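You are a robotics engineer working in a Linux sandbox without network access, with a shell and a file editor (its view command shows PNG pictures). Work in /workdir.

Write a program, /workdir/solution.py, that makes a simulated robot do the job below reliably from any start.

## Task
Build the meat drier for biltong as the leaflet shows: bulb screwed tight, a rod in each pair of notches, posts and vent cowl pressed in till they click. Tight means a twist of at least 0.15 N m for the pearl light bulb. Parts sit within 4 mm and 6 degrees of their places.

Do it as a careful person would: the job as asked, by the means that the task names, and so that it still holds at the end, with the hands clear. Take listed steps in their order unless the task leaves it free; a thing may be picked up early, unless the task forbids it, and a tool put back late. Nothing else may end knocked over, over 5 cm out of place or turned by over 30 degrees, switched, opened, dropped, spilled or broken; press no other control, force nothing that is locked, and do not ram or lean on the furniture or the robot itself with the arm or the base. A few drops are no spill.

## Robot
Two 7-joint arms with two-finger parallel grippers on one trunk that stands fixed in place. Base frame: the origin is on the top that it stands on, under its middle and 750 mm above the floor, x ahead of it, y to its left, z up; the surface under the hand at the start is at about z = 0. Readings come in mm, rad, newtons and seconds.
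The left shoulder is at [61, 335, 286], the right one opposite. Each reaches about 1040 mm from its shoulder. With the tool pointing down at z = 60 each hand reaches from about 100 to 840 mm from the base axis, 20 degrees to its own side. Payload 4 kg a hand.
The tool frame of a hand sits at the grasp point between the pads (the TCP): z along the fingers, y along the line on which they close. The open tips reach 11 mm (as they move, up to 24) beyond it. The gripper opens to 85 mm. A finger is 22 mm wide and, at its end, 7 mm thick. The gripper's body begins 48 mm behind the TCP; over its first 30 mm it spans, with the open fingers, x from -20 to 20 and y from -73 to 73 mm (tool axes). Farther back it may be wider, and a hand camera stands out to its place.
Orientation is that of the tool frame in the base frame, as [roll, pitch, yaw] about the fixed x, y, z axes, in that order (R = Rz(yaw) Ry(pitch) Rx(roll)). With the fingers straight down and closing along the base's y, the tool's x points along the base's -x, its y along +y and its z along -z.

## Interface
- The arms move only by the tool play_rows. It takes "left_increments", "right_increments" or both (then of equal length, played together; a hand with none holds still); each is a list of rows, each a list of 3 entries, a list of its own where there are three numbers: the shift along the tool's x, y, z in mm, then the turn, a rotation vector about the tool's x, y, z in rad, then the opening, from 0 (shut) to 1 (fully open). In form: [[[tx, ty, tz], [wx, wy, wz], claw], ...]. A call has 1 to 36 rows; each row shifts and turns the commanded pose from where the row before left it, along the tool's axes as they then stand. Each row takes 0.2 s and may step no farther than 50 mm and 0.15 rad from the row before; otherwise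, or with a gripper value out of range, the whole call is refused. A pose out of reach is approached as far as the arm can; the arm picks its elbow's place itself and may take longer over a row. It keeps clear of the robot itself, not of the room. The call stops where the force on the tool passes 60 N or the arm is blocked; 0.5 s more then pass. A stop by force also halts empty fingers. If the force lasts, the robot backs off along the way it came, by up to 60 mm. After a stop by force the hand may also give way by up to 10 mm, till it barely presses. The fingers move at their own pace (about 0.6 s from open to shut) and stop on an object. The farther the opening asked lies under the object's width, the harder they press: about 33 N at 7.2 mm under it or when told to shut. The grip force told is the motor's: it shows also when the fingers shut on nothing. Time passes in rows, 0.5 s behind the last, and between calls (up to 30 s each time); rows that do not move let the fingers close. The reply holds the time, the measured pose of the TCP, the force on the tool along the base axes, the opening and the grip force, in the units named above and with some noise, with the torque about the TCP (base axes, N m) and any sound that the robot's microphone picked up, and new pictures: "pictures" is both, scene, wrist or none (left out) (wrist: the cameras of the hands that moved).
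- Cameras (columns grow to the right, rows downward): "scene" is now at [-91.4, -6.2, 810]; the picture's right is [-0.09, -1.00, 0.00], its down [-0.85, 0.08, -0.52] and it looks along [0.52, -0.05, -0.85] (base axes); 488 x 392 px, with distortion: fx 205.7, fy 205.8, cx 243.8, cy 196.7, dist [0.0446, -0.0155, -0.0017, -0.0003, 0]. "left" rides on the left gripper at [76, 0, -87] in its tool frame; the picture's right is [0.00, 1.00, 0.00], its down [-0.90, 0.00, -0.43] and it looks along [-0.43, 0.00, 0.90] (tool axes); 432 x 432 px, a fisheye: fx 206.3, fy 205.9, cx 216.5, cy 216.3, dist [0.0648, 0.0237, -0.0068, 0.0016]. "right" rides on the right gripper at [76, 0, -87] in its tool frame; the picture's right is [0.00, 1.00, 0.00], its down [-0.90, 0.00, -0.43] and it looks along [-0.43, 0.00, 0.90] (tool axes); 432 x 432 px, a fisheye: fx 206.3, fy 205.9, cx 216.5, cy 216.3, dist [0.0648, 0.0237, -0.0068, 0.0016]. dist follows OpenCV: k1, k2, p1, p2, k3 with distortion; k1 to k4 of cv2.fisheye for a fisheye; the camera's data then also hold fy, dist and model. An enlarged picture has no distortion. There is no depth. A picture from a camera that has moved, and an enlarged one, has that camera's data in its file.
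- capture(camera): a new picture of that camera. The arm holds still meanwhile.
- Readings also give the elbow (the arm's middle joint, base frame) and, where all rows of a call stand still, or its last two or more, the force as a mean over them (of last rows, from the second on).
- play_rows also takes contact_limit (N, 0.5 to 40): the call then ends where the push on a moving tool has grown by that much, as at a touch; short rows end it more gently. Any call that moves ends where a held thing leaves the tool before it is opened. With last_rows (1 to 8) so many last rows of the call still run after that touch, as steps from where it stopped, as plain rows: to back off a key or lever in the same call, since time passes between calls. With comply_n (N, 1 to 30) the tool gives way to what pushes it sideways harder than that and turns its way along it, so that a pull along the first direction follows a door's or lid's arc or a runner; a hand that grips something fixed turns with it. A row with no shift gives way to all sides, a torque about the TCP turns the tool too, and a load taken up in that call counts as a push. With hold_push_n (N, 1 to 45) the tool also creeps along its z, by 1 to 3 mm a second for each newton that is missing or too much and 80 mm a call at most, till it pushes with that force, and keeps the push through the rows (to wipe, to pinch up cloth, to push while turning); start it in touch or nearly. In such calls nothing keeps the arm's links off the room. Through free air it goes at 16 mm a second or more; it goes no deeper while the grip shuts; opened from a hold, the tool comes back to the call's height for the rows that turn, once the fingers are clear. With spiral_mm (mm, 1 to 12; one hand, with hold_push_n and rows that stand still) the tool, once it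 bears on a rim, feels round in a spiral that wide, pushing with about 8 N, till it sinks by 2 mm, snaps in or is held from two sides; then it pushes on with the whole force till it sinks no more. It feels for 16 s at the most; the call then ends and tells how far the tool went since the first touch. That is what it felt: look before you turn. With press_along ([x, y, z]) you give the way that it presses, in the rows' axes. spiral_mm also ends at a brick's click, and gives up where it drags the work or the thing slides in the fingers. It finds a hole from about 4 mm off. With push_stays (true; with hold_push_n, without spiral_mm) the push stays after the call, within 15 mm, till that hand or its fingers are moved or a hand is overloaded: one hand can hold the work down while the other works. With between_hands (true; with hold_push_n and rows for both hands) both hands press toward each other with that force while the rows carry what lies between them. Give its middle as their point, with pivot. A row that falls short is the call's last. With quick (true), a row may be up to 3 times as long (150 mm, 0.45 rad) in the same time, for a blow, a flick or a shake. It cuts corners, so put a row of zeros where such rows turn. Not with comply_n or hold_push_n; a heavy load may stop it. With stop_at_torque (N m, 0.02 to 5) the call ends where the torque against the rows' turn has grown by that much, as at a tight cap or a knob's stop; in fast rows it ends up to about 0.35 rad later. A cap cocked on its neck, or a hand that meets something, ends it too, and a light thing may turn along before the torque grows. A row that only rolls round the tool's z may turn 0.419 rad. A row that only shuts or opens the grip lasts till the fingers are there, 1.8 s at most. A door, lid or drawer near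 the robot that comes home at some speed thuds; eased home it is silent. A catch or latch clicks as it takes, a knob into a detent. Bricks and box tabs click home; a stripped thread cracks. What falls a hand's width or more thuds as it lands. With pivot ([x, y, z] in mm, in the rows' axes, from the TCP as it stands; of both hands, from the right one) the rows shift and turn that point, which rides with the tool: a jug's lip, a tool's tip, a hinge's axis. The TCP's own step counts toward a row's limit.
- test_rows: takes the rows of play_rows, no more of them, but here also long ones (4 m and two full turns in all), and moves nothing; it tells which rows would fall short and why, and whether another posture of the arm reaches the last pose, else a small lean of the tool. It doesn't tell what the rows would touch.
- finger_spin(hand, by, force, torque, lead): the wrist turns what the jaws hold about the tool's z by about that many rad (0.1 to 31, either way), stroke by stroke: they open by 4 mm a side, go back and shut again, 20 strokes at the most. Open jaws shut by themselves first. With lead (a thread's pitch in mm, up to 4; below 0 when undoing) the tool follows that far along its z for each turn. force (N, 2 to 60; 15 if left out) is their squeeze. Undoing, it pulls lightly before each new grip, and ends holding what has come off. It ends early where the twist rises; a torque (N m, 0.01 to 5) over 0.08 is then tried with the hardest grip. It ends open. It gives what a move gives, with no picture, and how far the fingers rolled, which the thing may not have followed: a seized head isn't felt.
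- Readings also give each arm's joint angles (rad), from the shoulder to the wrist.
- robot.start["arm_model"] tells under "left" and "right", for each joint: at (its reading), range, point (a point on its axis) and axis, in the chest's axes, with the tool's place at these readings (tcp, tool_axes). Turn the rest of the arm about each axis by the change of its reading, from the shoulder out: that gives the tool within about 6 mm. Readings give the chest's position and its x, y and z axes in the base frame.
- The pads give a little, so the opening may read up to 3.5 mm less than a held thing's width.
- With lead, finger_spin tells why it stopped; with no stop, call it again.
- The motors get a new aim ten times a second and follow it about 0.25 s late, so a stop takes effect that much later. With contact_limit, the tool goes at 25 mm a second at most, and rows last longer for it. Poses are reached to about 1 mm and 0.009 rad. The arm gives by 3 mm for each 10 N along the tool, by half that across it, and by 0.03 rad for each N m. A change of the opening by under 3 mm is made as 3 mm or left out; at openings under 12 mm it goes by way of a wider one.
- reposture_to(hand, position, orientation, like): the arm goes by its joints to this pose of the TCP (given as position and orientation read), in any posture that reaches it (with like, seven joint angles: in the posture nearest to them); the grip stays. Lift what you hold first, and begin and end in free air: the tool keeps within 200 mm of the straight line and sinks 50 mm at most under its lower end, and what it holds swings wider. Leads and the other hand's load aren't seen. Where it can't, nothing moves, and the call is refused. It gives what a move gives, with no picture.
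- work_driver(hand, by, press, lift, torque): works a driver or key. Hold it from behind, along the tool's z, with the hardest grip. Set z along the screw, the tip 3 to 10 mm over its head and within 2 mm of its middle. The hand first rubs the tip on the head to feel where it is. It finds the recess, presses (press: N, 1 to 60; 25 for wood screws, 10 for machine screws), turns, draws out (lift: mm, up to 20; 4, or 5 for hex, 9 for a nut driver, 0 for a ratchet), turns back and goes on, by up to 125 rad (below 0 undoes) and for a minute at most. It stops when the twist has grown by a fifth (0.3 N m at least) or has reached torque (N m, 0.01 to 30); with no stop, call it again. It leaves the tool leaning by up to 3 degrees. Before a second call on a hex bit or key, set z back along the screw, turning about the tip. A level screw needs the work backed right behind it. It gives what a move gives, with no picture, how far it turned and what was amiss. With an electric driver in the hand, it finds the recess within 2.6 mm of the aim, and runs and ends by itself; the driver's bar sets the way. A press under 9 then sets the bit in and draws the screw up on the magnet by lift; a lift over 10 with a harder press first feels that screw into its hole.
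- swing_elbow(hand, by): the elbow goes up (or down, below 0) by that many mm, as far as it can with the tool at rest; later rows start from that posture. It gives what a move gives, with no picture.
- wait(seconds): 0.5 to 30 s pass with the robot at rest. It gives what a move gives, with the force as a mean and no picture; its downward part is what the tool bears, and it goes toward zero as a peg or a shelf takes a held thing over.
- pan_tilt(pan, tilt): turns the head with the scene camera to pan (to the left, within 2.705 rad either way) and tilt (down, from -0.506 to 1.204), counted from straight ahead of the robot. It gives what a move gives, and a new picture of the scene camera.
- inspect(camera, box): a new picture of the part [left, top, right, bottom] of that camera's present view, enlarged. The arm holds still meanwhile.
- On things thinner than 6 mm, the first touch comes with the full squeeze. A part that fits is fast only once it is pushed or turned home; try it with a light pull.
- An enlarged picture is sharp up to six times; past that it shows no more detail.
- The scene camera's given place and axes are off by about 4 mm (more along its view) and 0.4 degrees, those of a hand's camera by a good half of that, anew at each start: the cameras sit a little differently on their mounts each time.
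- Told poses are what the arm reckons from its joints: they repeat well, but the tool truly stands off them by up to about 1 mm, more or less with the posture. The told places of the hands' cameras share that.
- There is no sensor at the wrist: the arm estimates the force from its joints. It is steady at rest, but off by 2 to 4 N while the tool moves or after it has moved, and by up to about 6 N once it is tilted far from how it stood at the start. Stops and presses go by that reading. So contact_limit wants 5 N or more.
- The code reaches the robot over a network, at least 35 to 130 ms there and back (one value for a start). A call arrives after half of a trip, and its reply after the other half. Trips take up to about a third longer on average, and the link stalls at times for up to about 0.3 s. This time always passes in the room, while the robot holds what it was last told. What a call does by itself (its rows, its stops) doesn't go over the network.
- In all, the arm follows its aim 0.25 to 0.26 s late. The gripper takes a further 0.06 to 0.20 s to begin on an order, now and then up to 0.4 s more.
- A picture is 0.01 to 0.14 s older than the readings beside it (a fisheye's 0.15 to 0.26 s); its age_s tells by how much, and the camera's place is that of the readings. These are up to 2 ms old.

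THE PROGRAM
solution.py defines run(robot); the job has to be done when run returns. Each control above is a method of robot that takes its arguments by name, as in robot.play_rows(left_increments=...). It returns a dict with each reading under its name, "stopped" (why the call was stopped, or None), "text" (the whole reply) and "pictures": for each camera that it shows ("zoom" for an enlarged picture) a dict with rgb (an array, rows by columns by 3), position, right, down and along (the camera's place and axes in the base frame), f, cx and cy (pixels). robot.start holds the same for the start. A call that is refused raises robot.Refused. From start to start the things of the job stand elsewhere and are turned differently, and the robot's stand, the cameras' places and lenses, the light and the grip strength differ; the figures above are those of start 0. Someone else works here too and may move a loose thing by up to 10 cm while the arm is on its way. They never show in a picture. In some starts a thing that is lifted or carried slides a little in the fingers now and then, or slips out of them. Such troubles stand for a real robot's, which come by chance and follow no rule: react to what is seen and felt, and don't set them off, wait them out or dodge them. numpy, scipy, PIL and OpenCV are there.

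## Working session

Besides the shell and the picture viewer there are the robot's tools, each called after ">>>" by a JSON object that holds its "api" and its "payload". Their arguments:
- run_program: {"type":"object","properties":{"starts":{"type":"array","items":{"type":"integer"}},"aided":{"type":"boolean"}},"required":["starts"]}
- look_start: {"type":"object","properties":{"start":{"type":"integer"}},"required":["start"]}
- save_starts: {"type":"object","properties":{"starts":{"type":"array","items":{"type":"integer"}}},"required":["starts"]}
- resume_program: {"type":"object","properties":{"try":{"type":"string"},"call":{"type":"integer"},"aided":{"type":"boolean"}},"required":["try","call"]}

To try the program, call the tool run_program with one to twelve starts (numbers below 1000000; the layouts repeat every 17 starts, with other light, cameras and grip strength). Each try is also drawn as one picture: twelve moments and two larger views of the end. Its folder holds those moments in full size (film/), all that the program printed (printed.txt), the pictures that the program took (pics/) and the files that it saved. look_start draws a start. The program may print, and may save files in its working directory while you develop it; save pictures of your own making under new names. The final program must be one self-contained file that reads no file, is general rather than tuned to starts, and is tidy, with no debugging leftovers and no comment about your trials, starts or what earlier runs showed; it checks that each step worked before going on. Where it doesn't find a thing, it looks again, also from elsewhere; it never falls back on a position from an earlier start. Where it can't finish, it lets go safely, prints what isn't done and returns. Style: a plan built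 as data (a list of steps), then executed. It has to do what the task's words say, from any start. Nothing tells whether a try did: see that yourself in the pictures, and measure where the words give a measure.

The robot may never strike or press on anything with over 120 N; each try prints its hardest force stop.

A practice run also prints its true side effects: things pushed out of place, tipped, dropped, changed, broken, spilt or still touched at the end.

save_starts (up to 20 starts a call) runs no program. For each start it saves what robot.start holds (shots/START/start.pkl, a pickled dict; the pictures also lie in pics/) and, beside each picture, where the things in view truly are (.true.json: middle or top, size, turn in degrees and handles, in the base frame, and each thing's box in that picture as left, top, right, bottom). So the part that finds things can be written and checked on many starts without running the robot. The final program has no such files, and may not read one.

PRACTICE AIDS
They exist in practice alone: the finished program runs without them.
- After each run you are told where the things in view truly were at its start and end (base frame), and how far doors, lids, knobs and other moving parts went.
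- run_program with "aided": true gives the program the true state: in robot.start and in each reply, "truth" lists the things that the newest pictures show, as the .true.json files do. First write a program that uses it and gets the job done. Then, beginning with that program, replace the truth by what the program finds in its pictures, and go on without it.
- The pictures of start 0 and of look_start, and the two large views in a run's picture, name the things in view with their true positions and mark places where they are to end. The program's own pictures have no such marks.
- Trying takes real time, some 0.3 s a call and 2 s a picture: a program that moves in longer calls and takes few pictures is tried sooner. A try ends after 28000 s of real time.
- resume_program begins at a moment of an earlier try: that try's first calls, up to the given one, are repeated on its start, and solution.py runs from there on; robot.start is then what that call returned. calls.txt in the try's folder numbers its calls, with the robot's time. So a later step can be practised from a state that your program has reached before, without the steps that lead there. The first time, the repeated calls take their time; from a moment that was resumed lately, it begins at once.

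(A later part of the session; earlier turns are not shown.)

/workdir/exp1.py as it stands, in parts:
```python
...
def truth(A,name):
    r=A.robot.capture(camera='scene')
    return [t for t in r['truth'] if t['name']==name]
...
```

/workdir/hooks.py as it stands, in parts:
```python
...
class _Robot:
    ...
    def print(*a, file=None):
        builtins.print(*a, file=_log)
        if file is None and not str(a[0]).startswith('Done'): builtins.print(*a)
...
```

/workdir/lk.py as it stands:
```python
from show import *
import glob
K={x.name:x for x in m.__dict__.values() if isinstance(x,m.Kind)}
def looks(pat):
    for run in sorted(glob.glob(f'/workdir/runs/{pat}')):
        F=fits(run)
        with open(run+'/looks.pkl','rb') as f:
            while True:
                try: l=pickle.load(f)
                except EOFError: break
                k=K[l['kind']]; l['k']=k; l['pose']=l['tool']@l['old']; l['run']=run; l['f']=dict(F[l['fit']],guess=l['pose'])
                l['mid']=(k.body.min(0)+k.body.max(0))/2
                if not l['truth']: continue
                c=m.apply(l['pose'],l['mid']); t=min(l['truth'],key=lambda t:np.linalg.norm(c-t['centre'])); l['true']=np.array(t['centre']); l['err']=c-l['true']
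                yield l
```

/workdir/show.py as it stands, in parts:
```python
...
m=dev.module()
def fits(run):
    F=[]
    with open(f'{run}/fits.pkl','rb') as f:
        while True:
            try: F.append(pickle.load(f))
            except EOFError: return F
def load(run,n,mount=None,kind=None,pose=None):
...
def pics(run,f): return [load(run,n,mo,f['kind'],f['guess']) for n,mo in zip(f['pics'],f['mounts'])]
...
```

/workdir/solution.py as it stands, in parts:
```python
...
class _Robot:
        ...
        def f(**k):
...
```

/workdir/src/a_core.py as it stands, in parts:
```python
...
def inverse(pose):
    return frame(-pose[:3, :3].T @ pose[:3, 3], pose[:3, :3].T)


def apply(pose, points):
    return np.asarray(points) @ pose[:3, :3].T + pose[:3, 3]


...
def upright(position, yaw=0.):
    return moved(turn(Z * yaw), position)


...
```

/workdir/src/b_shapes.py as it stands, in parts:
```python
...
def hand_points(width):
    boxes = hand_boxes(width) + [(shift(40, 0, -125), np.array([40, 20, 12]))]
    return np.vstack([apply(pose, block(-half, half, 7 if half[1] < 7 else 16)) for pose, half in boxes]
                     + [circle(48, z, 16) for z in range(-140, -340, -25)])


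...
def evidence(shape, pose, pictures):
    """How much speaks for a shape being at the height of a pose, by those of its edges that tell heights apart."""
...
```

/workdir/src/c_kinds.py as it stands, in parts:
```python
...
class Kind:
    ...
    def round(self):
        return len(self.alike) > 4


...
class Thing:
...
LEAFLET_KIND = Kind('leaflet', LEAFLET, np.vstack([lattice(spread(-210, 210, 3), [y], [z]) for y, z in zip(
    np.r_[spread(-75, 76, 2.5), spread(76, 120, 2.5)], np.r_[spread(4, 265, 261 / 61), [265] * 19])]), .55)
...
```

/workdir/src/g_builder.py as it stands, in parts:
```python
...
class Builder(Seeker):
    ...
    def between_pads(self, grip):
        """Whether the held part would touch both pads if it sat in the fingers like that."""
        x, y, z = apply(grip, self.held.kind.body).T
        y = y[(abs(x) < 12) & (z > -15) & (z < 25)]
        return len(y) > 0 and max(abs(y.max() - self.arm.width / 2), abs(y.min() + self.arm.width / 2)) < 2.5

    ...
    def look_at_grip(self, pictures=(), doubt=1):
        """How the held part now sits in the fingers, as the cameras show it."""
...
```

```bash
cd /workdir; cat lg.sh; ./lg.sh 031_start41 "= 2 " "= 3 " | cut -c1-190 | head -70; grep -h MOVED runs/031_*/log.txt
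```

```text
#!/bin/bash
# lg.sh run [from-pattern] [to-pattern]: the log without plain moves
f=$(ls -d /workdir/runs/$1*|head -1)/log.txt
sed -n "/${2:-build}/,/${3:-NEVER}/p" $f | grep -v "\. play [0-9]*  \[.*\] $" | sed -E 's/ \([0-9]s\)//; s/ +/ /g; s/J \[[^]]*\] //; s/\(right hand\)//; s/; the com.*//; s/ tilt0$//; s/z\[-?0.0, -?0.0, 1.0\]/up/; s/^ ?([0-9]+) [0-9.]+ /\1 /; s/contact_limit/cl/' | cut -c1-150
128 > build ==================== 2 press in post 1 real 836s
132 < fit #100 POST q0.59 [ 232.8 -124.3 12.2] z[-0.01, -0.0, 1.0] h0.1 ERR[ 1. -0.1 0.2]
132 < choose [0.1, 0.0, 0.0, 0.0]
132 > pick 
135 < fit #101 POST q0.44 [ 232.1 -124.7 12.3] z[-0.01, 0.0, 1.0] h0.0 ERR[ 0.5 -0.1 0.3]
136 . play 2 {'cl': 20} [ 229. -125.2 265. ] w39.4 F [-1, -1, 0] 
137 . play 13 {'cl': 10} [ 229.2 -124.5 188.4] w39.4 F [-1, 0, 1] 
138 > bring 
139 . play 3 {'cl': 10} [ 229.8 -124.6 226.1] w20.1 F [-2, 0, -1] 
141 < fit #102 POST q0.70 [ 230.7 -125. 49.8] up h0.1 ERR[-0. -0.4 0.8]
141 < fit #103 POST q0.70 [ 230.6 -125. 51.1] up h0.2 ERR[-0. -0.3 2.1]
141 < fit #104 POST q0.70 [ 230.5 -125.1 50.4] up h0.0 ERR[-0. -0.4 1.4]
141 < look_at_grip check_grip grip [ 0.7 -0.7 176.3] [0.1 0.3 0. ] ERR[-0. -0.4 0.8]
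142 . play 15 {'cl': 10} [150.8 -68. 229.8] w20.1 F [-1, 0, 0] 
144 < fit #105 POST q0.51 [148.6 -68. 53.6] up h-1.8 ERR[ 0.6 0.3 41.6]
144 < fit #106 POST q0.52 [149.7 -67.9 33.2] z[-0.01, 0.0, 1.0] h-1.8 ERR[ 0.6 0.3 21.2]
144 < fit #107 POST q0.61 [149.4 -68.1 10.7] z[-0.01, 0.0, 1.0] h-1.8 ERR[ 0.6 0.1 -1.3]
144 < look_at_grip check_grip grip [ 1.6 -0.3 176.2] [ 0.2 -0.1 -0.1] ERR[ 0.6 0.3 41.6]
145 MOVED hanging rod [ 0.4 -60.2 28. ] -> [-30.7 -60.2 25. ]
145 . play 18 {'cl': 10} [-92.1 5.9 225.6] w22.1 F [3, 3, 2] 
145 > insert 
147 < fit #108 BASE q0.76 [ 0.1 66.3 39.6] up h-1.7 ERR[-0.3 -0.8 13.6]
149 < fit #109 POST q0.17 [-90.1 0.5 49.4] z[-0.01, 0.03, 1.0] h-2.4 ERR[-40. 12.6 30.3] tilt31
149 < fit #110 POST q0.16 [-93. 0.7 41.9] z[0.01, 0.03, 1.0] h-2.4 ERR[-41. 12.6 22.9] tilt31
149 < fit #111 POST q0.15 [-89.2 -0.4 14.5] z[-0.01, 0.03, 1.0] h-2.4 ERR[-39.3 11.5 -4.5] tilt31
149 < look_at_grip check_grip grip [ -1.9 0.3 176.3] [-0. -0.6 0.1] ERR[-40. 12.6 30.3] tilt31
150 . play 2 {'cl': 20} [-91.7 8.3 222.4] w22.8 F [3, 3, 1] 
152 . play 9 {'cl': 7} [-94.6 9.2 222.7] w22.1 F [3, 2, 0] stopped in row 4 : TOUCH
155 < fit #112 BASE q0.76 [ 0.2 66.3 39.5] up h-1.7 ERR[-0.2 -0.8 13.5]
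157 < fit #113 POST q0.19 [-94.6 1. 48.9] z[-0.0, 0.05, 1.0] h-2.6 ERR[-41.7 14.1 33.8] tilt32
157 < fit #114 POST q0.20 [-73.5 1.1 47.5] z[-0.12, 0.04, 0.99] h-2.3 ERR[-33.4 13.9 31.6] tilt32
157 < fit #115 POST q0.17 [-95.1 -0.3 24.4] z[-0.01, 0.05, 1.0] h-2.6 ERR[-42.4 13. 9.3] tilt32
157 < look_at_grip check_grip grip [ -2. -2. 173.9] [ 0.6 -0.9 0. ] ERR[-41.7 14.1 33.8] tilt32
158 . play 2 {'cl': 20} [-94. 7.8 222.9] w22.4 F [4, 1, 6] 
161 < line_up again
162 . play 9 {'cl': 7} [-93.1 10.3 210.3] w22.4 F [1, 2, -1] stopped in row 7 : TOUCH
165 < fit #116 BASE q0.75 [ 0.2 66.7 39.6] up h-1.7 ERR[-0.2 -0.4 13.6]
167 < fit #117 POST q0.17 [-94.4 1.5 47.9] z[0.0, 0.05, 1.0] h-2.6 ERR[-41.4 14.3 37.7] tilt31
167 < fit #118 POST q0.17 [-71. 2.4 40. ] z[-0.12, 0.04, 0.99] h-2.4 ERR[-31.6 14.5 29.1] tilt31
167 < fit #119 POST q0.18 [-90.2 -0.5 21.3] z[-0.01, 0.06, 1.0] h-2.6 ERR[-39.2 12.9 11.1] tilt31
167 < look_at_grip check_grip grip [ -1.8 -4.3 171.5] [ 1.3 -0.9 -0. ] ERR[-41.4 14.3 37.7] tilt31
168 . play 2 {'cl': 20} [-92.1 8.1 219.8] w22.8 F [3, 1, 1] 
170 < line_up again
171 . play 10 {'cl': 7} [-92.2 12. 212.5] w22.4 F [1, 2, 0] stopped in row 6 : TOUCH
174 < fit #120 BASE q0.77 [ 0.4 66.5 39.7] up h-1.7 ERR[-0. -0.6 13.7]
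176 < fit #121 POST q0.14 [-95.3 5.7 52.8] z[-0.0, 0.04, 1.0] h-2.7 ERR[-43.3 17. 46.7] tilt31
176 < fit #122 POST q0.19 [-72.9 4.6 46.3] z[-0.12, 0.04, 0.99] h-2.6 ERR[-33.5 16.4 39.4] tilt31
176 < fit #123 POST q0.11 [-93.5 4.4 23.6] z[-0.01, 0.04, 1.0] h-2.8 ERR[-42.3 15.7 17.5] tilt31
176 < look_at_grip check_grip grip [ -1.8 -4.3 171.5] [ 1.3 -0.9 -0. ] ERR[-40.8 16.3 40.1] tilt31
177 . play 2 {'cl': 20} [-90.9 7.8 219. ] w22.4 F [2, 1, 1] 
180 < line_up again
181 . play 9 {'cl': 7} [-92. 12.2 214.2] w22.4 F [1, 2, 0] stopped in row 5 : TOUCH
184 < fit #124 BASE q0.76 [ 0.3 67. 39.5] up h-1.7 ERR[-0.2 -0. 13.5]
186 < fit #125 POST q0.11 [-89.8 3. 49.5] z[-0.03, 0.05, 1.0] h-2.6 ERR[-41.2 16.2 45.3] tilt31
186 < fit #126 POST q0.15 [-70.9 3.7 39.8] z[-0.13, 0.05, 0.99] h-2.5 ERR[-33.3 16.5 34.8] tilt31
186 < fit #127 POST q0.15 [-92.4 -0.2 21.9] z[-0.02, 0.06, 1.0] h-2.6 ERR[-42.3 14. 17.7] tilt31
186 < look_at_grip check_grip grip [ -1.8 -4.3 171.5] [ 1.3 -0.9 -0. ] ERR[-41. 16.5 40.7] tilt31
187 . play 2 {'cl': 20} [-91.1 9.8 218.6] w22.4 F [2, 2, 0] 
189 < line_up again
190 . play 9 {'cl': 7} [-92.4 12. 215.7] w22.1 F [0, 1, 1] stopped in row 4 : TOUCH
press in post 1: the post does not go in
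191 > recover 
193 < fit #128 POST q0.15 [-92.4 5.7 43.3] z[-0.01, 0.03, 1.0] h-2.7 ERR[-40.1 17.3 40.2] tilt31
193 < fit #129 POST q0.19 [-59.1 4. 45.6] z[-0.2, 0.04, 0.98] h-2.4 ERR[-27.7 16.6 40.3] tilt31
193 < fit #130 POST q0.16 [-91.7 5.6 38.3] z[-0.01, 0.03, 1.0] h-2.7 ERR[-40. 17. 35.3] tilt31
193 < look_at_grip check_grip grip [ -1.8 -4.3 171.5] [ 1.3 -0.9 -0. ] ERR[-40.3 17.4 41.7] tilt31
194 . play 27 {'cl': 10} [-56.8 -25.4 229.8] w20.1 F [0, 0, 1] stopped in row 5 : TOUCH
195 . play 5 {'cl': 15} [-79.8 0.7 233.5] w20.7 F [1, 3, -2] 
197 < fit #131 POST q0.25 [-76.5 -8. 62.7] z[-0.01, 0.05, 1.0] h-2.8 ERR[-28.4 9.3 48.6] tilt24
197 < fit #132 POST q0.24 [-60.5 -9.4 55.8] z[-0.11, 0.05, 0.99] h-2.6 ERR[-23.6 8.6 41. ] tilt24
  94  255.1    MOVED bulb guard [-324.1   77.6   59. ] -> [-281.    47.2   59. ]
 145  336.9    MOVED hanging rod [  0.4 -60.2  28. ] -> [-30.7 -60.2  25. ]
 202  414.4    MOVED hanging rod [-30.7 -60.2  25. ] -> [-29.3 -67.3  24. ]
  99  290.7   MOVED meat drier leaflet [-211.   305.3  133. ] -> [-212.4  309.6  133. ]
```

```bash
cd /workdir; cat t13.py; ./lg.sh 031_start49 "= 1 " "= 2 " | cut -c1-190 | head -30; grep -n -B3 -A3 MOVED runs/031_start49/log.txt | cut -c1-200
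```

```text
from lk import *
import types
np.set_printoptions(precision=0,suppress=True,linewidth=200)
class B(m.Builder):
    def __init__(s): pass
    def shade(s,*a): pass
    def take(s,*a,**k): return s.P.pop(0)
    close_up=take
    def pane_depth(s): return 33
    def fit(s,*a,**k):
        r=super().fit(*a,**k); s.log.append('q%.2f e%.0f dz%.0f'%(r[1],m.evidence(a[0].kind.shape,r[0],a[1]),(s.held.pose-r[0])[2,3])); return r
n=bad=0
for pat in sys.argv[2:]:
  for l in looks(pat):
    if sys.argv[1] not in (l['kind'],'all') or np.linalg.norm(l['err'][:2])>6: continue
    P=pics(l['run'],l['f']); k=3 if l['kind']=='pane' else 2
    b=B(); b.log=[]; b.P=P[-k:]; b.held=m.Thing(l['k'],l['pose']); b.grip=l['old']; b.arm=types.SimpleNamespace(pose=l['tool'],width=l['width'])
    g=b.look_at_grip(P[:-k],l['doubt']); e=m.apply(l['tool']@g,l['mid'])-l['true']; n+=1
    if abs(e[2])>3.5 or abs(e[:2]).max()>2.5 or abs(l['err'][2])>4: print(l['run'][-11:],l['call'],l['kind'],'before',l['err'],'after',e,b.log,flush=True)
print(n)
96 > build ==================== 1 set the guard over the bulb real 809s
99 MOVED meat drier leaflet [-211. 305.3 133. ] -> [-212.4 309.6 133. ]
100 < fit #86 GUARD_SHAPE q0.61 [-259.5 114.6 11.6] up h-135.8 ERR[-0.4 0.3 -0.4]
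100 < choose [1.0, 0.0, 11.0, 2.0]
100 > pick 
103 < fit #87 GUARD_SHAPE q0.45 [-259.6 114.7 11.8] up h29.2 ERR[-0.4 0.3 -0.2]
104 . play 2 {'cl': 20} [-259.6 114.9 132.7] w76.0 F [0, 1, 2] 
105 . play 8 {'cl': 10} [-259.2 114.8 90.1] w75.5 F [0, -1, 1] 
106 > bring 
107 . play 2 {'cl': 10} [-259.2 115. 105.1] w56.8 F [0, 0, -2] 
109 < fit #88 GUARD_SHAPE q0.59 [-259.7 115.7 26.1] up h29.0 ERR[-0.5 -0.1 0.1]
109 < fit #89 GUARD_SHAPE q0.59 [-259.7 115.7 26.1] up h28.9 ERR[-0.5 -0.1 0.1]
109 < fit #90 GUARD_SHAPE q0.60 [-259.7 115.6 26.1] up h29.0 ERR[-0.5 -0.1 0.1]
109 < look_at_grip check_grip grip [-0. 0.6 79. ] [ 0.2 -0. 0. ] ERR[-0.5 -0.1 0.1]
110 . play 13 {'cl': 10} [-186.2 64.3 131.7] w56.8 F [-2, 2, -3] 
112 < fit #91 GUARD_SHAPE q0.66 [-186.7 64.8 53.1] up h29.5 ERR[-0.4 0.6 0.1]
112 < fit #92 GUARD_SHAPE q0.66 [-186.7 64.8 53.1] up h29.4 ERR[-0.4 0.7 0.1]
112 < fit #93 GUARD_SHAPE q0.66 [-186.6 64.7 53.1] up h29.6 ERR[-0.4 0.6 0.1]
112 < look_at_grip check_grip grip [ 0.2 0.4 78.6] [0.2 0.1 0. ] ERR[-0.4 0.6 0.1]
113 . play 10 {'cl': 10} [-95.6 63.9 211.4] w56.8 F [0, 1, -1] 
115 < fit #94 GUARD_SHAPE q0.66 [-96. 64.3 132.7] up h29.4 ERR[-0.1 0.1 -0.3]
115 < fit #95 GUARD_SHAPE q0.66 [-96. 64.3 132.7] up h29.4 ERR[-0.1 0.2 -0.3]
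115 < fit #96 GUARD_SHAPE q0.66 [-95.9 64.3 132.7] up h29.4 ERR[-0.1 0.1 -0.3]
115 < look_at_grip check_grip grip [ 0.1 0.2 78.7] [0.2 0.1 0.1] ERR[-0.1 0.1 -0.3]
116 . play 8 {'cl': 10} [ -0.7 65.8 202.8] w56.8 F [0, 2, 2] 
116 > insert 
118 < fit #97 BASE q0.89 [-0.2 65.7 39.8] up h-0.3 ERR[-0.6 0.1 13.8]
120 < fit #98 GUARD_SHAPE q0.62 [ -1. 66.3 124.1] up h29.6 ERR[0. 0.6 0.1]
120 < fit #99 GUARD_SHAPE q0.62 [ -1.1 66.3 124.1] up h29.5 ERR[0. 0.6 0.1]
120 < fit #100 GUARD_SHAPE q0.63 [ -1. 66.3 124.1] up h29.6 ERR[0. 0.6 0.1]
164-Done: screw in the bulb
165-  96  283.5  > build ==================== 1 set the guard over the bulb real 809s
166-  97  287.3   . play 8  [-137.5   90.6  217.1] w59.5 F [-1, 2, 0] J [0.2, 0.4, 0.1, 1.6, -0.0, 1.1, -0.3] 
167:  99  290.7   MOVED meat drier leaflet [-211.   305.3  133. ] -> [-212.4  309.6  133. ]
168-  99  290.7   . play 9  [-253.7  222.   217.6] w59.5 F [0, 2, -1] J [-0.1, 0.4, 0.1, 1.6, -0.1, 1.1, 0.1] 
169- 100  290.7   < fit #86 GUARD_SHAPE q0.61 [-259.5  114.6   11.6] z[0.0, 0.0, 1.0] h-135.8 ERR[-0.4  0.3 -0.4] tilt0 (0s)
170- 100  290.7   < choose [1.0, 0.0, 11.0, 2.0] (0s)
```

```bash
cd /workdir; cat show.py dev.py | head -90; python3 show.py 031_start41 105 107
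```

```text
import dev,pickle,sys,mont,cv2,numpy as np
m=dev.module()
def fits(run):
    F=[]
    with open(f'{run}/fits.pkl','rb') as f:
        while True:
            try: F.append(pickle.load(f))
            except EOFError: return F
def load(run,n,mount=None,kind=None,pose=None):
    k=pickle.load(open(f'{run}/k{n:03d}.pkl','rb')); d=k['data']; d['rgb']=cv2.imdecode(d['rgb'],1)
    p=m.Picture(d,k['mount'] if mount is None else mount,k['boxes']); p.tool=k['tool']; p.truth=k['truth']; p.things=k['things']; p.number=n
    if kind:
        K={x.name:x for x in m.__dict__.values() if isinstance(x,m.Kind)}
        own=min((i for i,t in enumerate(p.things) if t[0]==kind),key=lambda i:np.linalg.norm(p.things[i][1][:3,3]-pose[:3,3]),default=-1)
        for i,(nm,ps) in enumerate(p.things):
            if K[nm].solid and i!=own: e=np.array(K[nm].solid); p.boxes=p.boxes+[(ps@m.shift(*e.mean(0)),(e[1]-e[0])/2)]
    return p
def pics(run,f): return [load(run,n,mo,f['kind'],f['guess']) for n,mo in zip(f['pics'],f['mounts'])]
def folder(r):
    import glob
    return r if '/' in r else sorted(glob.glob(f'/workdir/runs/{r}'+('' if '_' in r else '*')))[0]
if __name__=='__main__':
    run=folder(sys.argv[1]); F=fits(run); ims=[]
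    for a in sys.argv[2:]:
        if a[0]=='p': p=load(run,int(a[1:])); ims.append(dev.draw(p,[],450)); cv2.putText(ims[-1],a,(3,14),0,.5,(0,255,255)); continue
        f=F[int(a)]
        for p in pics(run,f)[-5:]:
            ims.append(dev.draw(p,[(getattr(m,f['shape']),f['pose'])],450)); cv2.putText(ims[-1],f"#{a} p{p.number} q{f['q']:.2f}",(3,14),0,.5,(0,255,255))
    mont.mont(ims,cols=min(4,len(ims)),size=450)
import sys,pickle,json,glob,os
import numpy as np, cv2
def build(files=None):
    files=files or sorted(glob.glob('/workdir/src/[a-z]_*.py'))
    return '\n\n'.join(open(f).read() for f in files)
def module():
    import types
    m=types.ModuleType('drier'); sys.modules['drier']=m
    for f in sorted(glob.glob('/workdir/src/[a-z]_*.py')): exec(compile(open(f).read(),f,'exec'),m.__dict__)
    return m
def pic(d,mount=None,hand=True):
    import drier as m
    from lib0 import Rot
    if isinstance(d,str): d=pickle.load(open(d if d.endswith('.pkl') else d+'.pkl','rb'))
    tool=d['tool'] if 'tool' in d else m.frame(d['tcp'],d['R'])
    p=m.Picture(d,np.zeros(6) if mount is None else mount,[(tool@a,h) for a,h in m.hand_boxes(d['width'])] if hand else ())
    p.tool=tool; return p
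def draw(p,items,size=None,crop=None,gain=1.2):
    import drier as m
    im=np.clip(p.rgb[...,::-1]*gain,0,255).astype(np.uint8); o=np.zeros(2); k=1
    if crop is not None:
        c,r=crop; c=p.project(np.array(c,float)); r=r*p.scale(np.array(crop[0],float)); o=c-r; k=size/(2*r)
    elif size: k=size/im.shape[1]
    if size: im=cv2.warpAffine(im,np.array([[k,0,-o[0]*k],[0,k,-o[1]*k]]),(size,size),flags=cv2.INTER_CUBIC)
    im=np.ascontiguousarray(im)
    for shape,pose in items:
        s=shape.sample(p,pose,160)
        if s is None: continue
        for q in (p.project(m.apply(pose,s[0]))-o)*k: cv2.circle(im,(int(round(q[0]*8)),int(round(q[1]*8))),7,(0,255,0),-1,cv2.LINE_AA,3)
    return im
def surveys():
    for f in sorted(glob.glob('/workdir/runs/01[67]_start*/survey.pkl')):
        D=pickle.load(open(f,'rb')); T={}
        for t in D['truth']: T.setdefault(t['name'],{})[tuple(np.round(np.array(t['centre'])/5))]=t
        yield int(f.split('start')[1].split('/')[0]),D,{k:list(v.values()) for k,v in T.items()}
```

View /workdir/v/a.png

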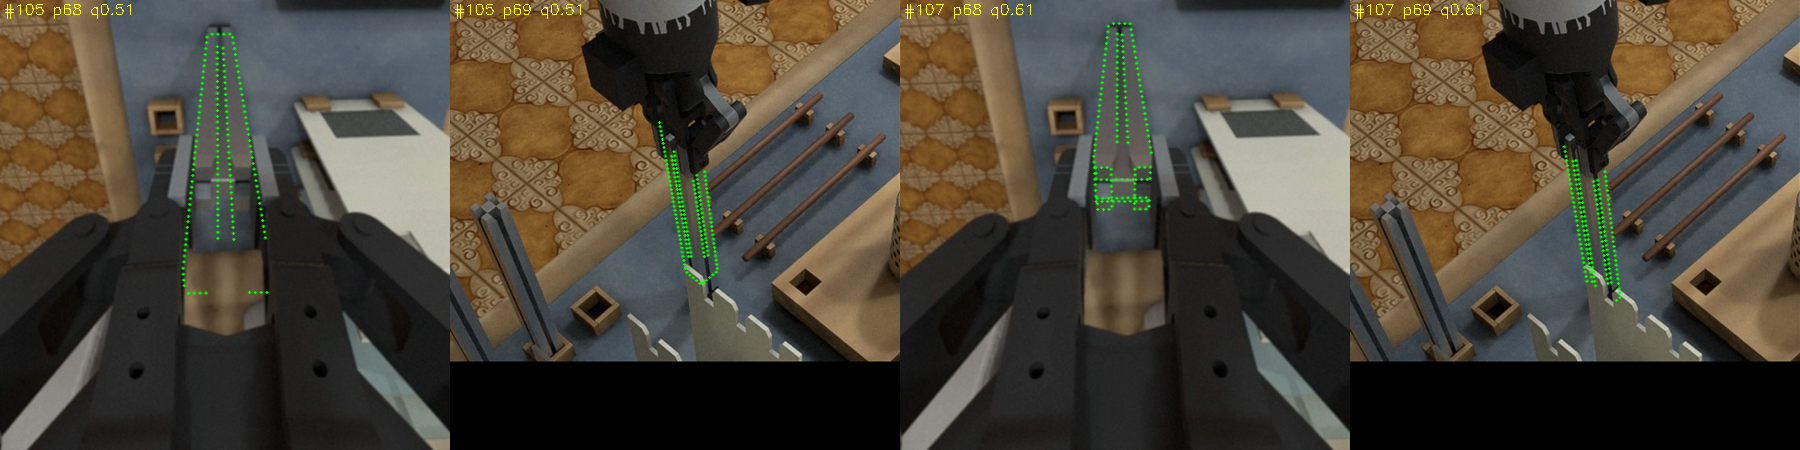

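```bash
cd /workdir; time python3 t13.py post '031*' | cut -c1-200; cat lk.py
```

```text
031_start37 171 post before [ 2. -0. -2.] after [ 1.  0. -5.] ['q0.63 e-24 dz3', 'q0.70 e21 dz-3', 'q0.69 e17 dz-2']
031_start41 144 post before [-2.  2. 41.] after [-1.  0. 42.] ['q0.51 e-28 dz-0', 'q0.52 e7 dz20', 'q0.59 e44 dz42']
031_start41 348 post before [-1. -1. 31.] after [ 1.  0. -0.] ['q0.62 e4 dz-0', 'q0.54 e18 dz10', 'q0.71 e155 dz32']
from show import *
import glob
K={x.name:x for x in m.__dict__.values() if isinstance(x,m.Kind)}
def looks(pat):
    for run in sorted(glob.glob(f'/workdir/runs/{pat}')):
        F=fits(run)
        with open(run+'/looks.pkl','rb') as f:
            while True:
                try: l=pickle.load(f)
                except EOFError: break
                k=K[l['kind']]; l['k']=k; l['pose']=l['tool']@l['old']; l['run']=run; l['f']=dict(F[l['fit']],guess=l['pose'])
                l['mid']=(k.body.min(0)+k.body.max(0))/2
                if not l['truth']: continue
                c=m.apply(l['pose'],l['mid']); t=min(l['truth'],key=lambda t:np.linalg.norm(c-t['centre'])); l['true']=np.array(t['centre']); l['err']=c-l['true']
                yield lTraceback (most recent call last):
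  File "/workdir/t13.py", line 14, in <module>
    for l in looks(pat):
             ~~~~~^^^^^
  File "/workdir/lk.py", line 7, in looks
    with open(run+'/looks.pkl','rb') as f:
         ~~~~^^^^^^^^^^^^^^^^^^^^^^^
FileNotFoundError: [Errno 2] No such file or directory: '/workdir/runs/031_start50/looks.pkl'

real	1m16.594s
user	1m7.183s
sys	0m0.478s
```

```bash
cd /workdir; ls runs/*/looks.pkl | tr '\n' ' ' | sed 's/runs\///g; s/\/looks.pkl//g'; rm -rf runs/031_start50/k*.pkl.none; touch runs/031_start50/looks.pkl
cat > t22.py <<'E'
from lk import *
import types
class B(m.Builder):
    def __init__(s): pass
    def shade(s,*a): pass
    def take(s,*a,**k): return s.P.pop(0)
    close_up=take
    def pane_depth(s): return 33
    def fit(s,*a,**k):
        r=super().fit(*a,**k); s.log.append((r[1],m.evidence(a[0].kind.shape,r[0],a[1]),m.apply(r[0],s.mid)-s.true,s.between_pads(m.inverse(s.arm.pose)@r[0]))); return r
out=[]
for pat in sys.argv[2:]:
  for l in looks(pat):
    if np.linalg.norm(l['err'][:2])>6: continue
    P=pics(l['run'],l['f']); k=3 if l['kind']=='pane' else 2
    if len(P)<k: continue
    b=B(); b.log=[]; b.P=P[-k:]; b.held=m.Thing(l['k'],l['pose']); b.grip=l['old']; b.arm=types.SimpleNamespace(pose=l['tool'],width=l['width']); b.mid=l['mid']; b.true=l['true']
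    g=b.look_at_grip(P[:-k],l['doubt']); e=m.apply(l['tool']@g,l['mid'])-l['true']
    out.append(dict(run=l['run'][-11:],call=l['call'],kind=l['kind'],before=l['err'],after=e,log=b.log))
pickle.dump(out,open(sys.argv[1],'wb')); print(len(out))
E
(python3 t22.py s1.pkl '031*' > s1.txt 2>&1 &) ; (python3 t22.py s2.pkl '030*' '029*' '028*' > s2.txt 2>&1 &); grep -n "detect leaflet" runs/031_start49/log.txt; grep -n -A14 "Done: screw" runs/031_start49/log.txt | cut -c1-160 | head -8; python3 - <<'E'
from show import *
F=fits('/workdir/runs/031_start49')
print([(i,round(f['q'],2)) for i,f in enumerate(F) if f['kind']=='leaflet'], F[86]['pics'])
E
```

```text
027_start15 027_start7 028_start0 028_start13 028_start15 030_start1 030_start11 030_start3 030_start6 030_start9 031_start34 031_start36 031_start37 031_start38 031_start41 031_start46 031_start48 031_start49 031_start8 27:  35   60.3  < detect leaflet 2 [-213.3  283.7    1.2] z[-0.0, 0.0, 1.0] h-3.7  (30s)
164:Done: screw in the bulb
165-  96  283.5  > build ==================== 1 set the guard over the bulb real 809s
166-  97  287.3   . play 8  [-137.5   90.6  217.1] w59.5 F [-1, 2, 0] J [0.2, 0.4, 0.1, 1.6, -0.0, 1.1, -0.3] 
167-  99  290.7   MOVED meat drier leaflet [-211.   305.3  133. ] -> [-212.4  309.6  133. ]
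168-  99  290.7   . play 9  [-253.7  222.   217.6] w59.5 F [0, 2, -1] J [-0.1, 0.4, 0.1, 1.6, -0.1, 1.1, 0.1] 
169- 100  290.7   < fit #86 GUARD_SHAPE q0.61 [-259.5  114.6   11.6] z[0.0, 0.0, 1.0] h-135.8 ERR[-0.4  0.3 -0.4] tilt0 (0s)
170- 100  290.7   < choose [1.0, 0.0, 11.0, 2.0] (0s)
171- 100  290.7   > pick 
[(5, np.float64(0.87)), (6, np.float64(0.64)), (7, np.float64(0.31)), (8, np.float64(0.22)), (9, np.float64(0.27))] [50, 51]
```

```bash
cd /workdir; python3 - <<'E'
from show import *
np.set_printoptions(precision=1,suppress=True)
run='/workdir/runs/031_start49'
p=load(run,51); q=load(run,50)
B=m.upright((484.7,-94.9,0),135); I=m.inverse(B)
for x in (q,p):
    print('tool',m.apply(I,x.tool[:3,3]),'x',I[:3,:3]@x.tool[:3,0],'z',I[:3,:3]@x.tool[:3,2])
L=[t[1] for t in p.things if t[0]=='leaflet'][0]
print(p.truth['meat drier leaflet'], q.truth['meat drier leaflet'])
for x in (q,p):
    h=m.apply(m.inverse(L)@x.tool,m.hand_points(60)); body=m.LEAFLET_KIND.body
    d=np.linalg.norm(h[:,None]-body[None,::5],axis=2); i=d.min(1).argmin(); print(d.min(),h[i],m.hand_points(60)[i])
E
ls runs/031_start49/film | head -20; sed -n 94,101p runs/031_start49/calls.txt
```

```text
tool [-137.5   90.6  217.1] x [-0.8 -0.5 -0. ] z [-0.  0. -1.]
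tool [-253.7  222.   217.6] x [-0.8 -0.5 -0. ] z [-0.  0. -1.]
[{'name': 'meat drier leaflet', 'centre': [416.0, -464.0, 133.0], 'size': [420.0, 193.0, 265.0], 'yaw': 131.0, 'tilt': 0, 'foot_top_z': [0.0, 265.0]}] [{'name': 'meat drier leaflet', 'centre': [418.0, -460.0, 133.0], 'size': [420.0, 193.0, 265.0], 'yaw': 131.0, 'tilt': 0, 'foot_top_z': [0.0, 265.0]}]
162.65621195570534 [  74.8 -151.2  197. ] [-11.   37.2  19.1]
56.1688331407829 [-49.7 -27.7 197.5] [-11.   37.2  19.1]
00_0s.png
01_33s.png
02_93s.png
03_147s.png
04_273s.png
05_342s.png
06_487s.png
07_614s.png
08_851s.png
09_1172s.png
10_1302s.png
11_1523s.png
94 280.6 s inspect
95 283.5 s play_rows
96 283.9 s inspect
97 287.3 s play_rows
98 287.7 s inspect
99 290.7 s play_rows
100 291.1 s inspect
101 295.5 s play_rows
```

```bash
cd /workdir; ./lg.sh 031_start48 "= 0 " "= 1 " | cut -c1-150 | head -24; grep -h "detect bulb" runs/031_start48/log.txt runs/031_start38/log.txt | cut -c1-150; ./lg.sh 031_start38 "= 0 " "= 1 " | cut -c1-150 | head -8; cat s1.txt s2.txt
```

```text
44 > build ==================== 0 screw in the bulb real 691s
48 < fit #54 BULB q0.40 [-181.8 54.8 34.3] z[0.29, -0.95, 0.14] h-87.6 ERR[-16.2 15.2 1.6] tilt77
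48 > seek bulb
54 < fit #55 BULB q0.76 [-181.4 54.5 34.6] z[-0.95, 0.18, 0.25] h-148.8 ERR[-0.2 0.7 0.6] tilt77
54 < fit #56 BULB q0.31 [-4.5 71.5 87.7] z[-0.88, -0.47, 0.03] h-68.8 ERR[175.8 26. 56.4] tilt77
54 < fit #57 BULB q0.13 [-302.6 96.8 36.9] z[-0.94, -0.15, 0.3] h-138.9 ERR[-121.6 47.1 2.1] tilt77
54 < detect bulb 1 [-181.4 54.5 34.6] z[-0.95, 0.18, 0.25] h-190.7 ERR[-0.2 0.7 0.6] tilt77
58 < fit #58 BULB q0.67 [-182. 54.6 35. ] z[-0.96, 0.18, 0.23] h-189.9 ERR[-0.8 0.9 1.2] tilt77
58 < fit #59 BULB q0.68 [-182. 54.6 35. ] z[-0.96, 0.18, 0.23] h-181.7 ERR[-0.8 0.9 1.1] tilt77
58 < seek 
58 < choose [3.6, 8.0, 0.0, 11.0]
58 > pick 
61 < fit #60 BULB q0.32 [-182.6 54.9 34.8] z[-0.95, 0.18, 0.24] h-194.0 ERR[-1.4 1.2 0.8] tilt77
screw in the bulb: the bulb does not show where it was
61 > recover 
62 . play 6 {'cl': 15} [-236.3 65.2 134.7] w60.3 F [-2, 0, 0] 
66 < fit #61 BULB q0.65 [-182. 54.7 34.3] z[-0.96, 0.18, 0.22] h-197.5 ERR[-0.7 1. 0.4] tilt77
66 < fit #62 BULB q0.65 [-182. 54.7 34.3] z[-0.96, 0.18, 0.22] h-187.0 ERR[-0.7 1. 0.5] tilt77
66 < choose [4.2, 10.0, 0.0, 0.0]
66 > pick 
69 < fit #63 BULB q0.50 [-182.7 54.9 34.4] z[-0.96, 0.18, 0.22] h-193.5 ERR[-1.4 1.2 0.6] tilt77
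70 . play 2 {'cl': 20} [-198.4 57.7 85.5] w60.1 F [0, 0, 0] 
71 . play 8 {'cl': 10} [-185.4 55.7 41. ] w60.1 F [0, 0, 1] 
72 > bring 
  35   61.4  < detect bulb 1 [-181.3   54.6   34.8] z[0.35, -0.92, 0.17] h-69.0 ERR[-16.4  14.6   1.7] tilt77 (8s)
  54   98.4    < detect bulb 1 [-181.4   54.5   34.6] z[-0.95, 0.18, 0.25] h-190.7 ERR[-0.2  0.7  0.6] tilt77 (1s)
  35   57.2  < detect bulb 1 [-183.7   51.    31.9] z[-0.01, -0.99, 0.15] h-90.8 ERR[ 8.4 11.9 -1. ] tilt77 (8s)
  54   94.0    < detect bulb 1 [-179.2   50.2   33.6] z[0.89, -0.3, 0.34] h-18.6 ERR[ 1.5  2.5 -1.6] tilt77 (2s)
44 > build ==================== 0 screw in the bulb real 694s
48 < fit #54 BULB q0.39 [-179.7 49.3 32.2] z[0.11, -0.98, 0.18] h-90.4 ERR[10.9 10.1 -1. ] tilt77
48 > seek bulb
54 < fit #55 BULB q0.69 [-179.2 50.2 33.6] z[0.89, -0.3, 0.34] h-33.6 ERR[ 1.5 2.5 -1.6] tilt77
54 < fit #56 BULB q0.35 [-5. 70.8 85.4] z[-0.99, 0.01, -0.11] h-34.2 ERR[199.4 19.2 55.8] tilt77
54 < fit #57 BULB q0.23 [-179.2 126.1 27.4] z[1.0, -0.0, 0.06] h-290.7 ERR[ 0.2 74.6 -4.4] tilt77
54 < fit #58 BULB q0.61 [-180.5 50.7 45.4] z[0.12, 0.09, 0.99] h-132.3 ERR[ 9.9 -1.9 2.1] tilt77
54 < fit #59 BULB q0.21 [-27.6 74.2 89. ] z[-0.21, 0.01, 0.98] h-132.8 ERR[167. 22.6 45.8] tilt77
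```

```bash
cd /workdir; for s in BASE FRAME TOP; do echo $s $(grep -h "fit #[0-9]* $s q" runs/031_*/log.txt | awk '$1>44' | sed -E 's/.* q(-?[0-9.]+) .*/\1/' | sort -n | awk '{a[NR]=$1} END{print NR, a[1],a[2],a[3],a[4],a[5],a[6],a[7],a[8],a[int(NR/10)],a[int(NR/2)]}'); done; grep -E "fit #[0-9]* (BASE|FRAME|TOP) q(-|0\.[0-3])" runs/031_*/log.txt | awk '$2>44' | cut -c1-130; cat s1.txt s2.txt
```

```text
BASE 123 0.18 0.20 0.63 0.64 0.65 0.67 0.68 0.68 0.69 0.81
FRAME 128 0.46 0.47 0.47 0.47 0.48 0.48 0.48 0.48 0.49 0.55
TOP 19 0.16 0.17 0.19 0.19 0.20 0.22 0.24 0.25 0.16 0.25
runs/031_start34/log.txt: 581 1351.1     < fit #328 TOP q0.39 [-0.2 65.1 40.3] z[0.0, 0.0, 1.0] h-0.6 ERR[-0.7 -0.6 14.3] tilt0 (0
runs/031_start34/log.txt: 593 1372.2    < fit #334 TOP q0.25 [-1.4 65.2 40. ] z[0.0, 0.0, 1.0] h-0.6 ERR[-1.8 -0.4 14. ] tilt0 (0s
runs/031_start36/log.txt: 607 1435.8    < fit #346 TOP q0.16 [-1.2 63.1 40.4] z[-0.0, 0.0, 1.0] h-0.7 ERR[-0.2 -2.5 14.4] tilt0 (0
runs/031_start37/log.txt: 647 1461.2    < fit #359 TOP q0.19 [-1.5 64.9 40.3] z[-0.0, 0.0, 1.0] h0.1 ERR[-0.5 -0.7 14.3] tilt0 (0s
runs/031_start37/log.txt: 660 1483.7    < fit #365 TOP q0.17 [-1.4 65.1 40.1] z[-0.0, 0.0, 1.0] h-0.2 ERR[-0.4 -0.5 14.1] tilt0 (0
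runs/031_start38/log.txt: 625 1430.1     < fit #360 TOP q0.39 [-2.2 64.5 40.3] z[-0.0, -0.0, 1.0] h0.5 ERR[-1.2  0.3 14.3] tilt0 (
runs/031_start38/log.txt: 639 1455.0    < fit #366 TOP q0.24 [-3.  64.3 39.7] z[-0.0, -0.0, 1.0] h1.0 ERR[-2.1  0.1 13.7] tilt0 (0
runs/031_start41/log.txt: 730 1607.5    < fit #415 TOP q0.19 [-0.9 66.6 39.9] z[-0.0, 0.0, 1.0] h-1.8 ERR[-1.3 -0.5 13.9] tilt0 (0
runs/031_start46/log.txt: 605 1427.7    < fit #340 TOP q0.20 [ 0.6 65.  40.3] z[-0.0, -0.0, 1.0] h-1.2 ERR[-0.6  0.1 14.3] tilt0 (
runs/031_start48/log.txt: 670 1579.6    < fit #372 TOP q0.25 [-0.5 64.  40.1] z[-0.0, 0.0, 1.0] h0.1 ERR[-0.2  0.5 14.1] tilt0 (0s
runs/031_start49/log.txt:  72  180.8     < fit #71 BASE q0.18 [-0.9 66.1 39.9] z[-0.0, 0.0, 1.0] h0.1 ERR[-1.3  0.4 13.9] tilt0 (0
runs/031_start49/log.txt: 621 1496.8     < fit #355 TOP q0.37 [-0.9 65.3 40.1] z[-0.0, 0.0, 1.0] h0.1 ERR[-0.6  0.4 14.1] tilt0 (0
runs/031_start49/log.txt: 634 1521.1    < fit #361 TOP q0.22 [-0.6 64.6 40.4] z[-0.0, 0.0, 1.0] h0.1 ERR[-0.3 -0.4 14.4] tilt0 (0s
runs/031_start8/log.txt:  64  128.3     < fit #59 BASE q0.20 [ 0.3 65.7 40. ] z[-0.0, 0.0, 1.0] h0.1 ERR[-0.1  0.1 14. ] tilt0 (0s
runs/031_start8/log.txt: 590 1343.0     < fit #334 TOP q0.39 [ 1.1 64.3 40.2] z[-0.0, 0.0, 1.0] h-0.1 ERR[ 0.6 -1.3 14.2] tilt0 (0
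runs/031_start8/log.txt: 601 1363.8    < fit #340 TOP q0.26 [ 0.2 64.6 40.5] z[-0.0, 0.0, 1.0] h0.1 ERR[-0.2 -1.1 14.5] tilt0 (0s)
```

```bash
cd /workdir; cat ed.py; sleep 420; cat s1.txt s2.txt
```

```text
def sub(f,a,b):
    f='/workdir/'+(f if '.' in f else [x for x in __import__('glob').glob('src/*.py',root_dir='/workdir') if x[4]==f][0])
    s=open(f).read(); assert s.count(a)==1,(f,s.count(a),a); open(f,'w').write(s.replace(a,b))
def meth(f,name,new):
    """replace def name (method or function) by new text"""
    import re
    f='/workdir/'+[x for x in __import__('glob').glob('src/*.py',root_dir='/workdir') if x[4]==f][0]
    s=open(f).read(); m=re.search(r'^( *)def '+name+r'\(',s,re.M); assert m,name
    ind=m.group(1); e=re.search(r'\n\n+(?= {0,%d}\S)'%len(ind),s[m.end():])
    end=m.end()+e.start() if e else len(s.rstrip('\n'))
    new=new.strip('\n')
    s=s[:m.start()]+new+s[end:] if new else s[:m.start()].rstrip('\n')+s[end:]
    open(f,'w').write(s)
528
Traceback (most recent call last):
  File "/workdir/t22.py", line 13, in <module>
    for l in looks(pat):
             ~~~~~^^^^^
  File "/workdir/lk.py", line 7, in looks
    with open(run+'/looks.pkl','rb') as f:
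         ~~~~^^^^^^^^^^^^^^^^^^^^^^^
FileNotFoundError: [Errno 2] No such file or directory: '/workdir/runs/030_start8/looks.pkl'
```

```bash
cd /workdir; for d in runs/03* runs/029* runs/028*; do [ -f $d/fits.pkl ] && touch $d/looks.pkl; done; (python3 t22.py s2.pkl '030*' '028*' '027*' > s2.txt 2>&1 &) ; cat > t23.py <<'E'
import pickle,sys,numpy as np
np.set_printoptions(precision=0,suppress=True,linewidth=200)
L=sum((pickle.load(open(f,'rb')) for f in sys.argv[1:]),[])
for l in L:
    q0,e0,d0,_=l['log'][0]
    for i,(q,e,d,ok) in enumerate(l['log'][1:],1):
        far=np.linalg.norm(d-d0)>5; right=np.linalg.norm(d)<np.linalg.norm(d0)-3
        if far and ok and (right and (e-max(e0,15)<50 and q<q0+.12) or not right and (e-e0>15 and e>15 or q>q0+.06)):
            print('RIGHT' if right else 'wrong',l['run'],l['call'],l['kind'],i,'q %.2f>%.2f e %.0f>%.0f'%(q0,q,e0,e),d0,d,'after',l['after'])
E
python3 t23.py s1.pkl
```

```text
RIGHT 031_start37 171 post 1 q 0.63>0.70 e -24>21 [ 1.  0. -5.] [1. 0. 0.] after [ 1.  0. -5.]
RIGHT 031_start37 171 post 2 q 0.63>0.69 e -24>17 [ 1.  0. -5.] [ 1.  0. -0.] after [ 1.  0. -5.]
wrong 031_start38 68 bulb 1 q 0.34>0.40 e 241>259 [-1.  2. -2.] [0. 2. 3.] after [-1.  2. -2.]
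RIGHT 031_start41 144 post 1 q 0.51>0.52 e -28>7 [-1.  0. 42.] [-1.  0. 21.] after [-1.  0. 42.]
RIGHT 031_start41 144 post 2 q 0.51>0.59 e -28>44 [-1.  0. 42.] [-1.  0. -1.] after [-1.  0. 42.]
RIGHT 031_start41 348 post 1 q 0.62>0.54 e 4>18 [ 1.  0. 32.] [ 1.  0. 22.] after [ 1.  0. -0.]
```

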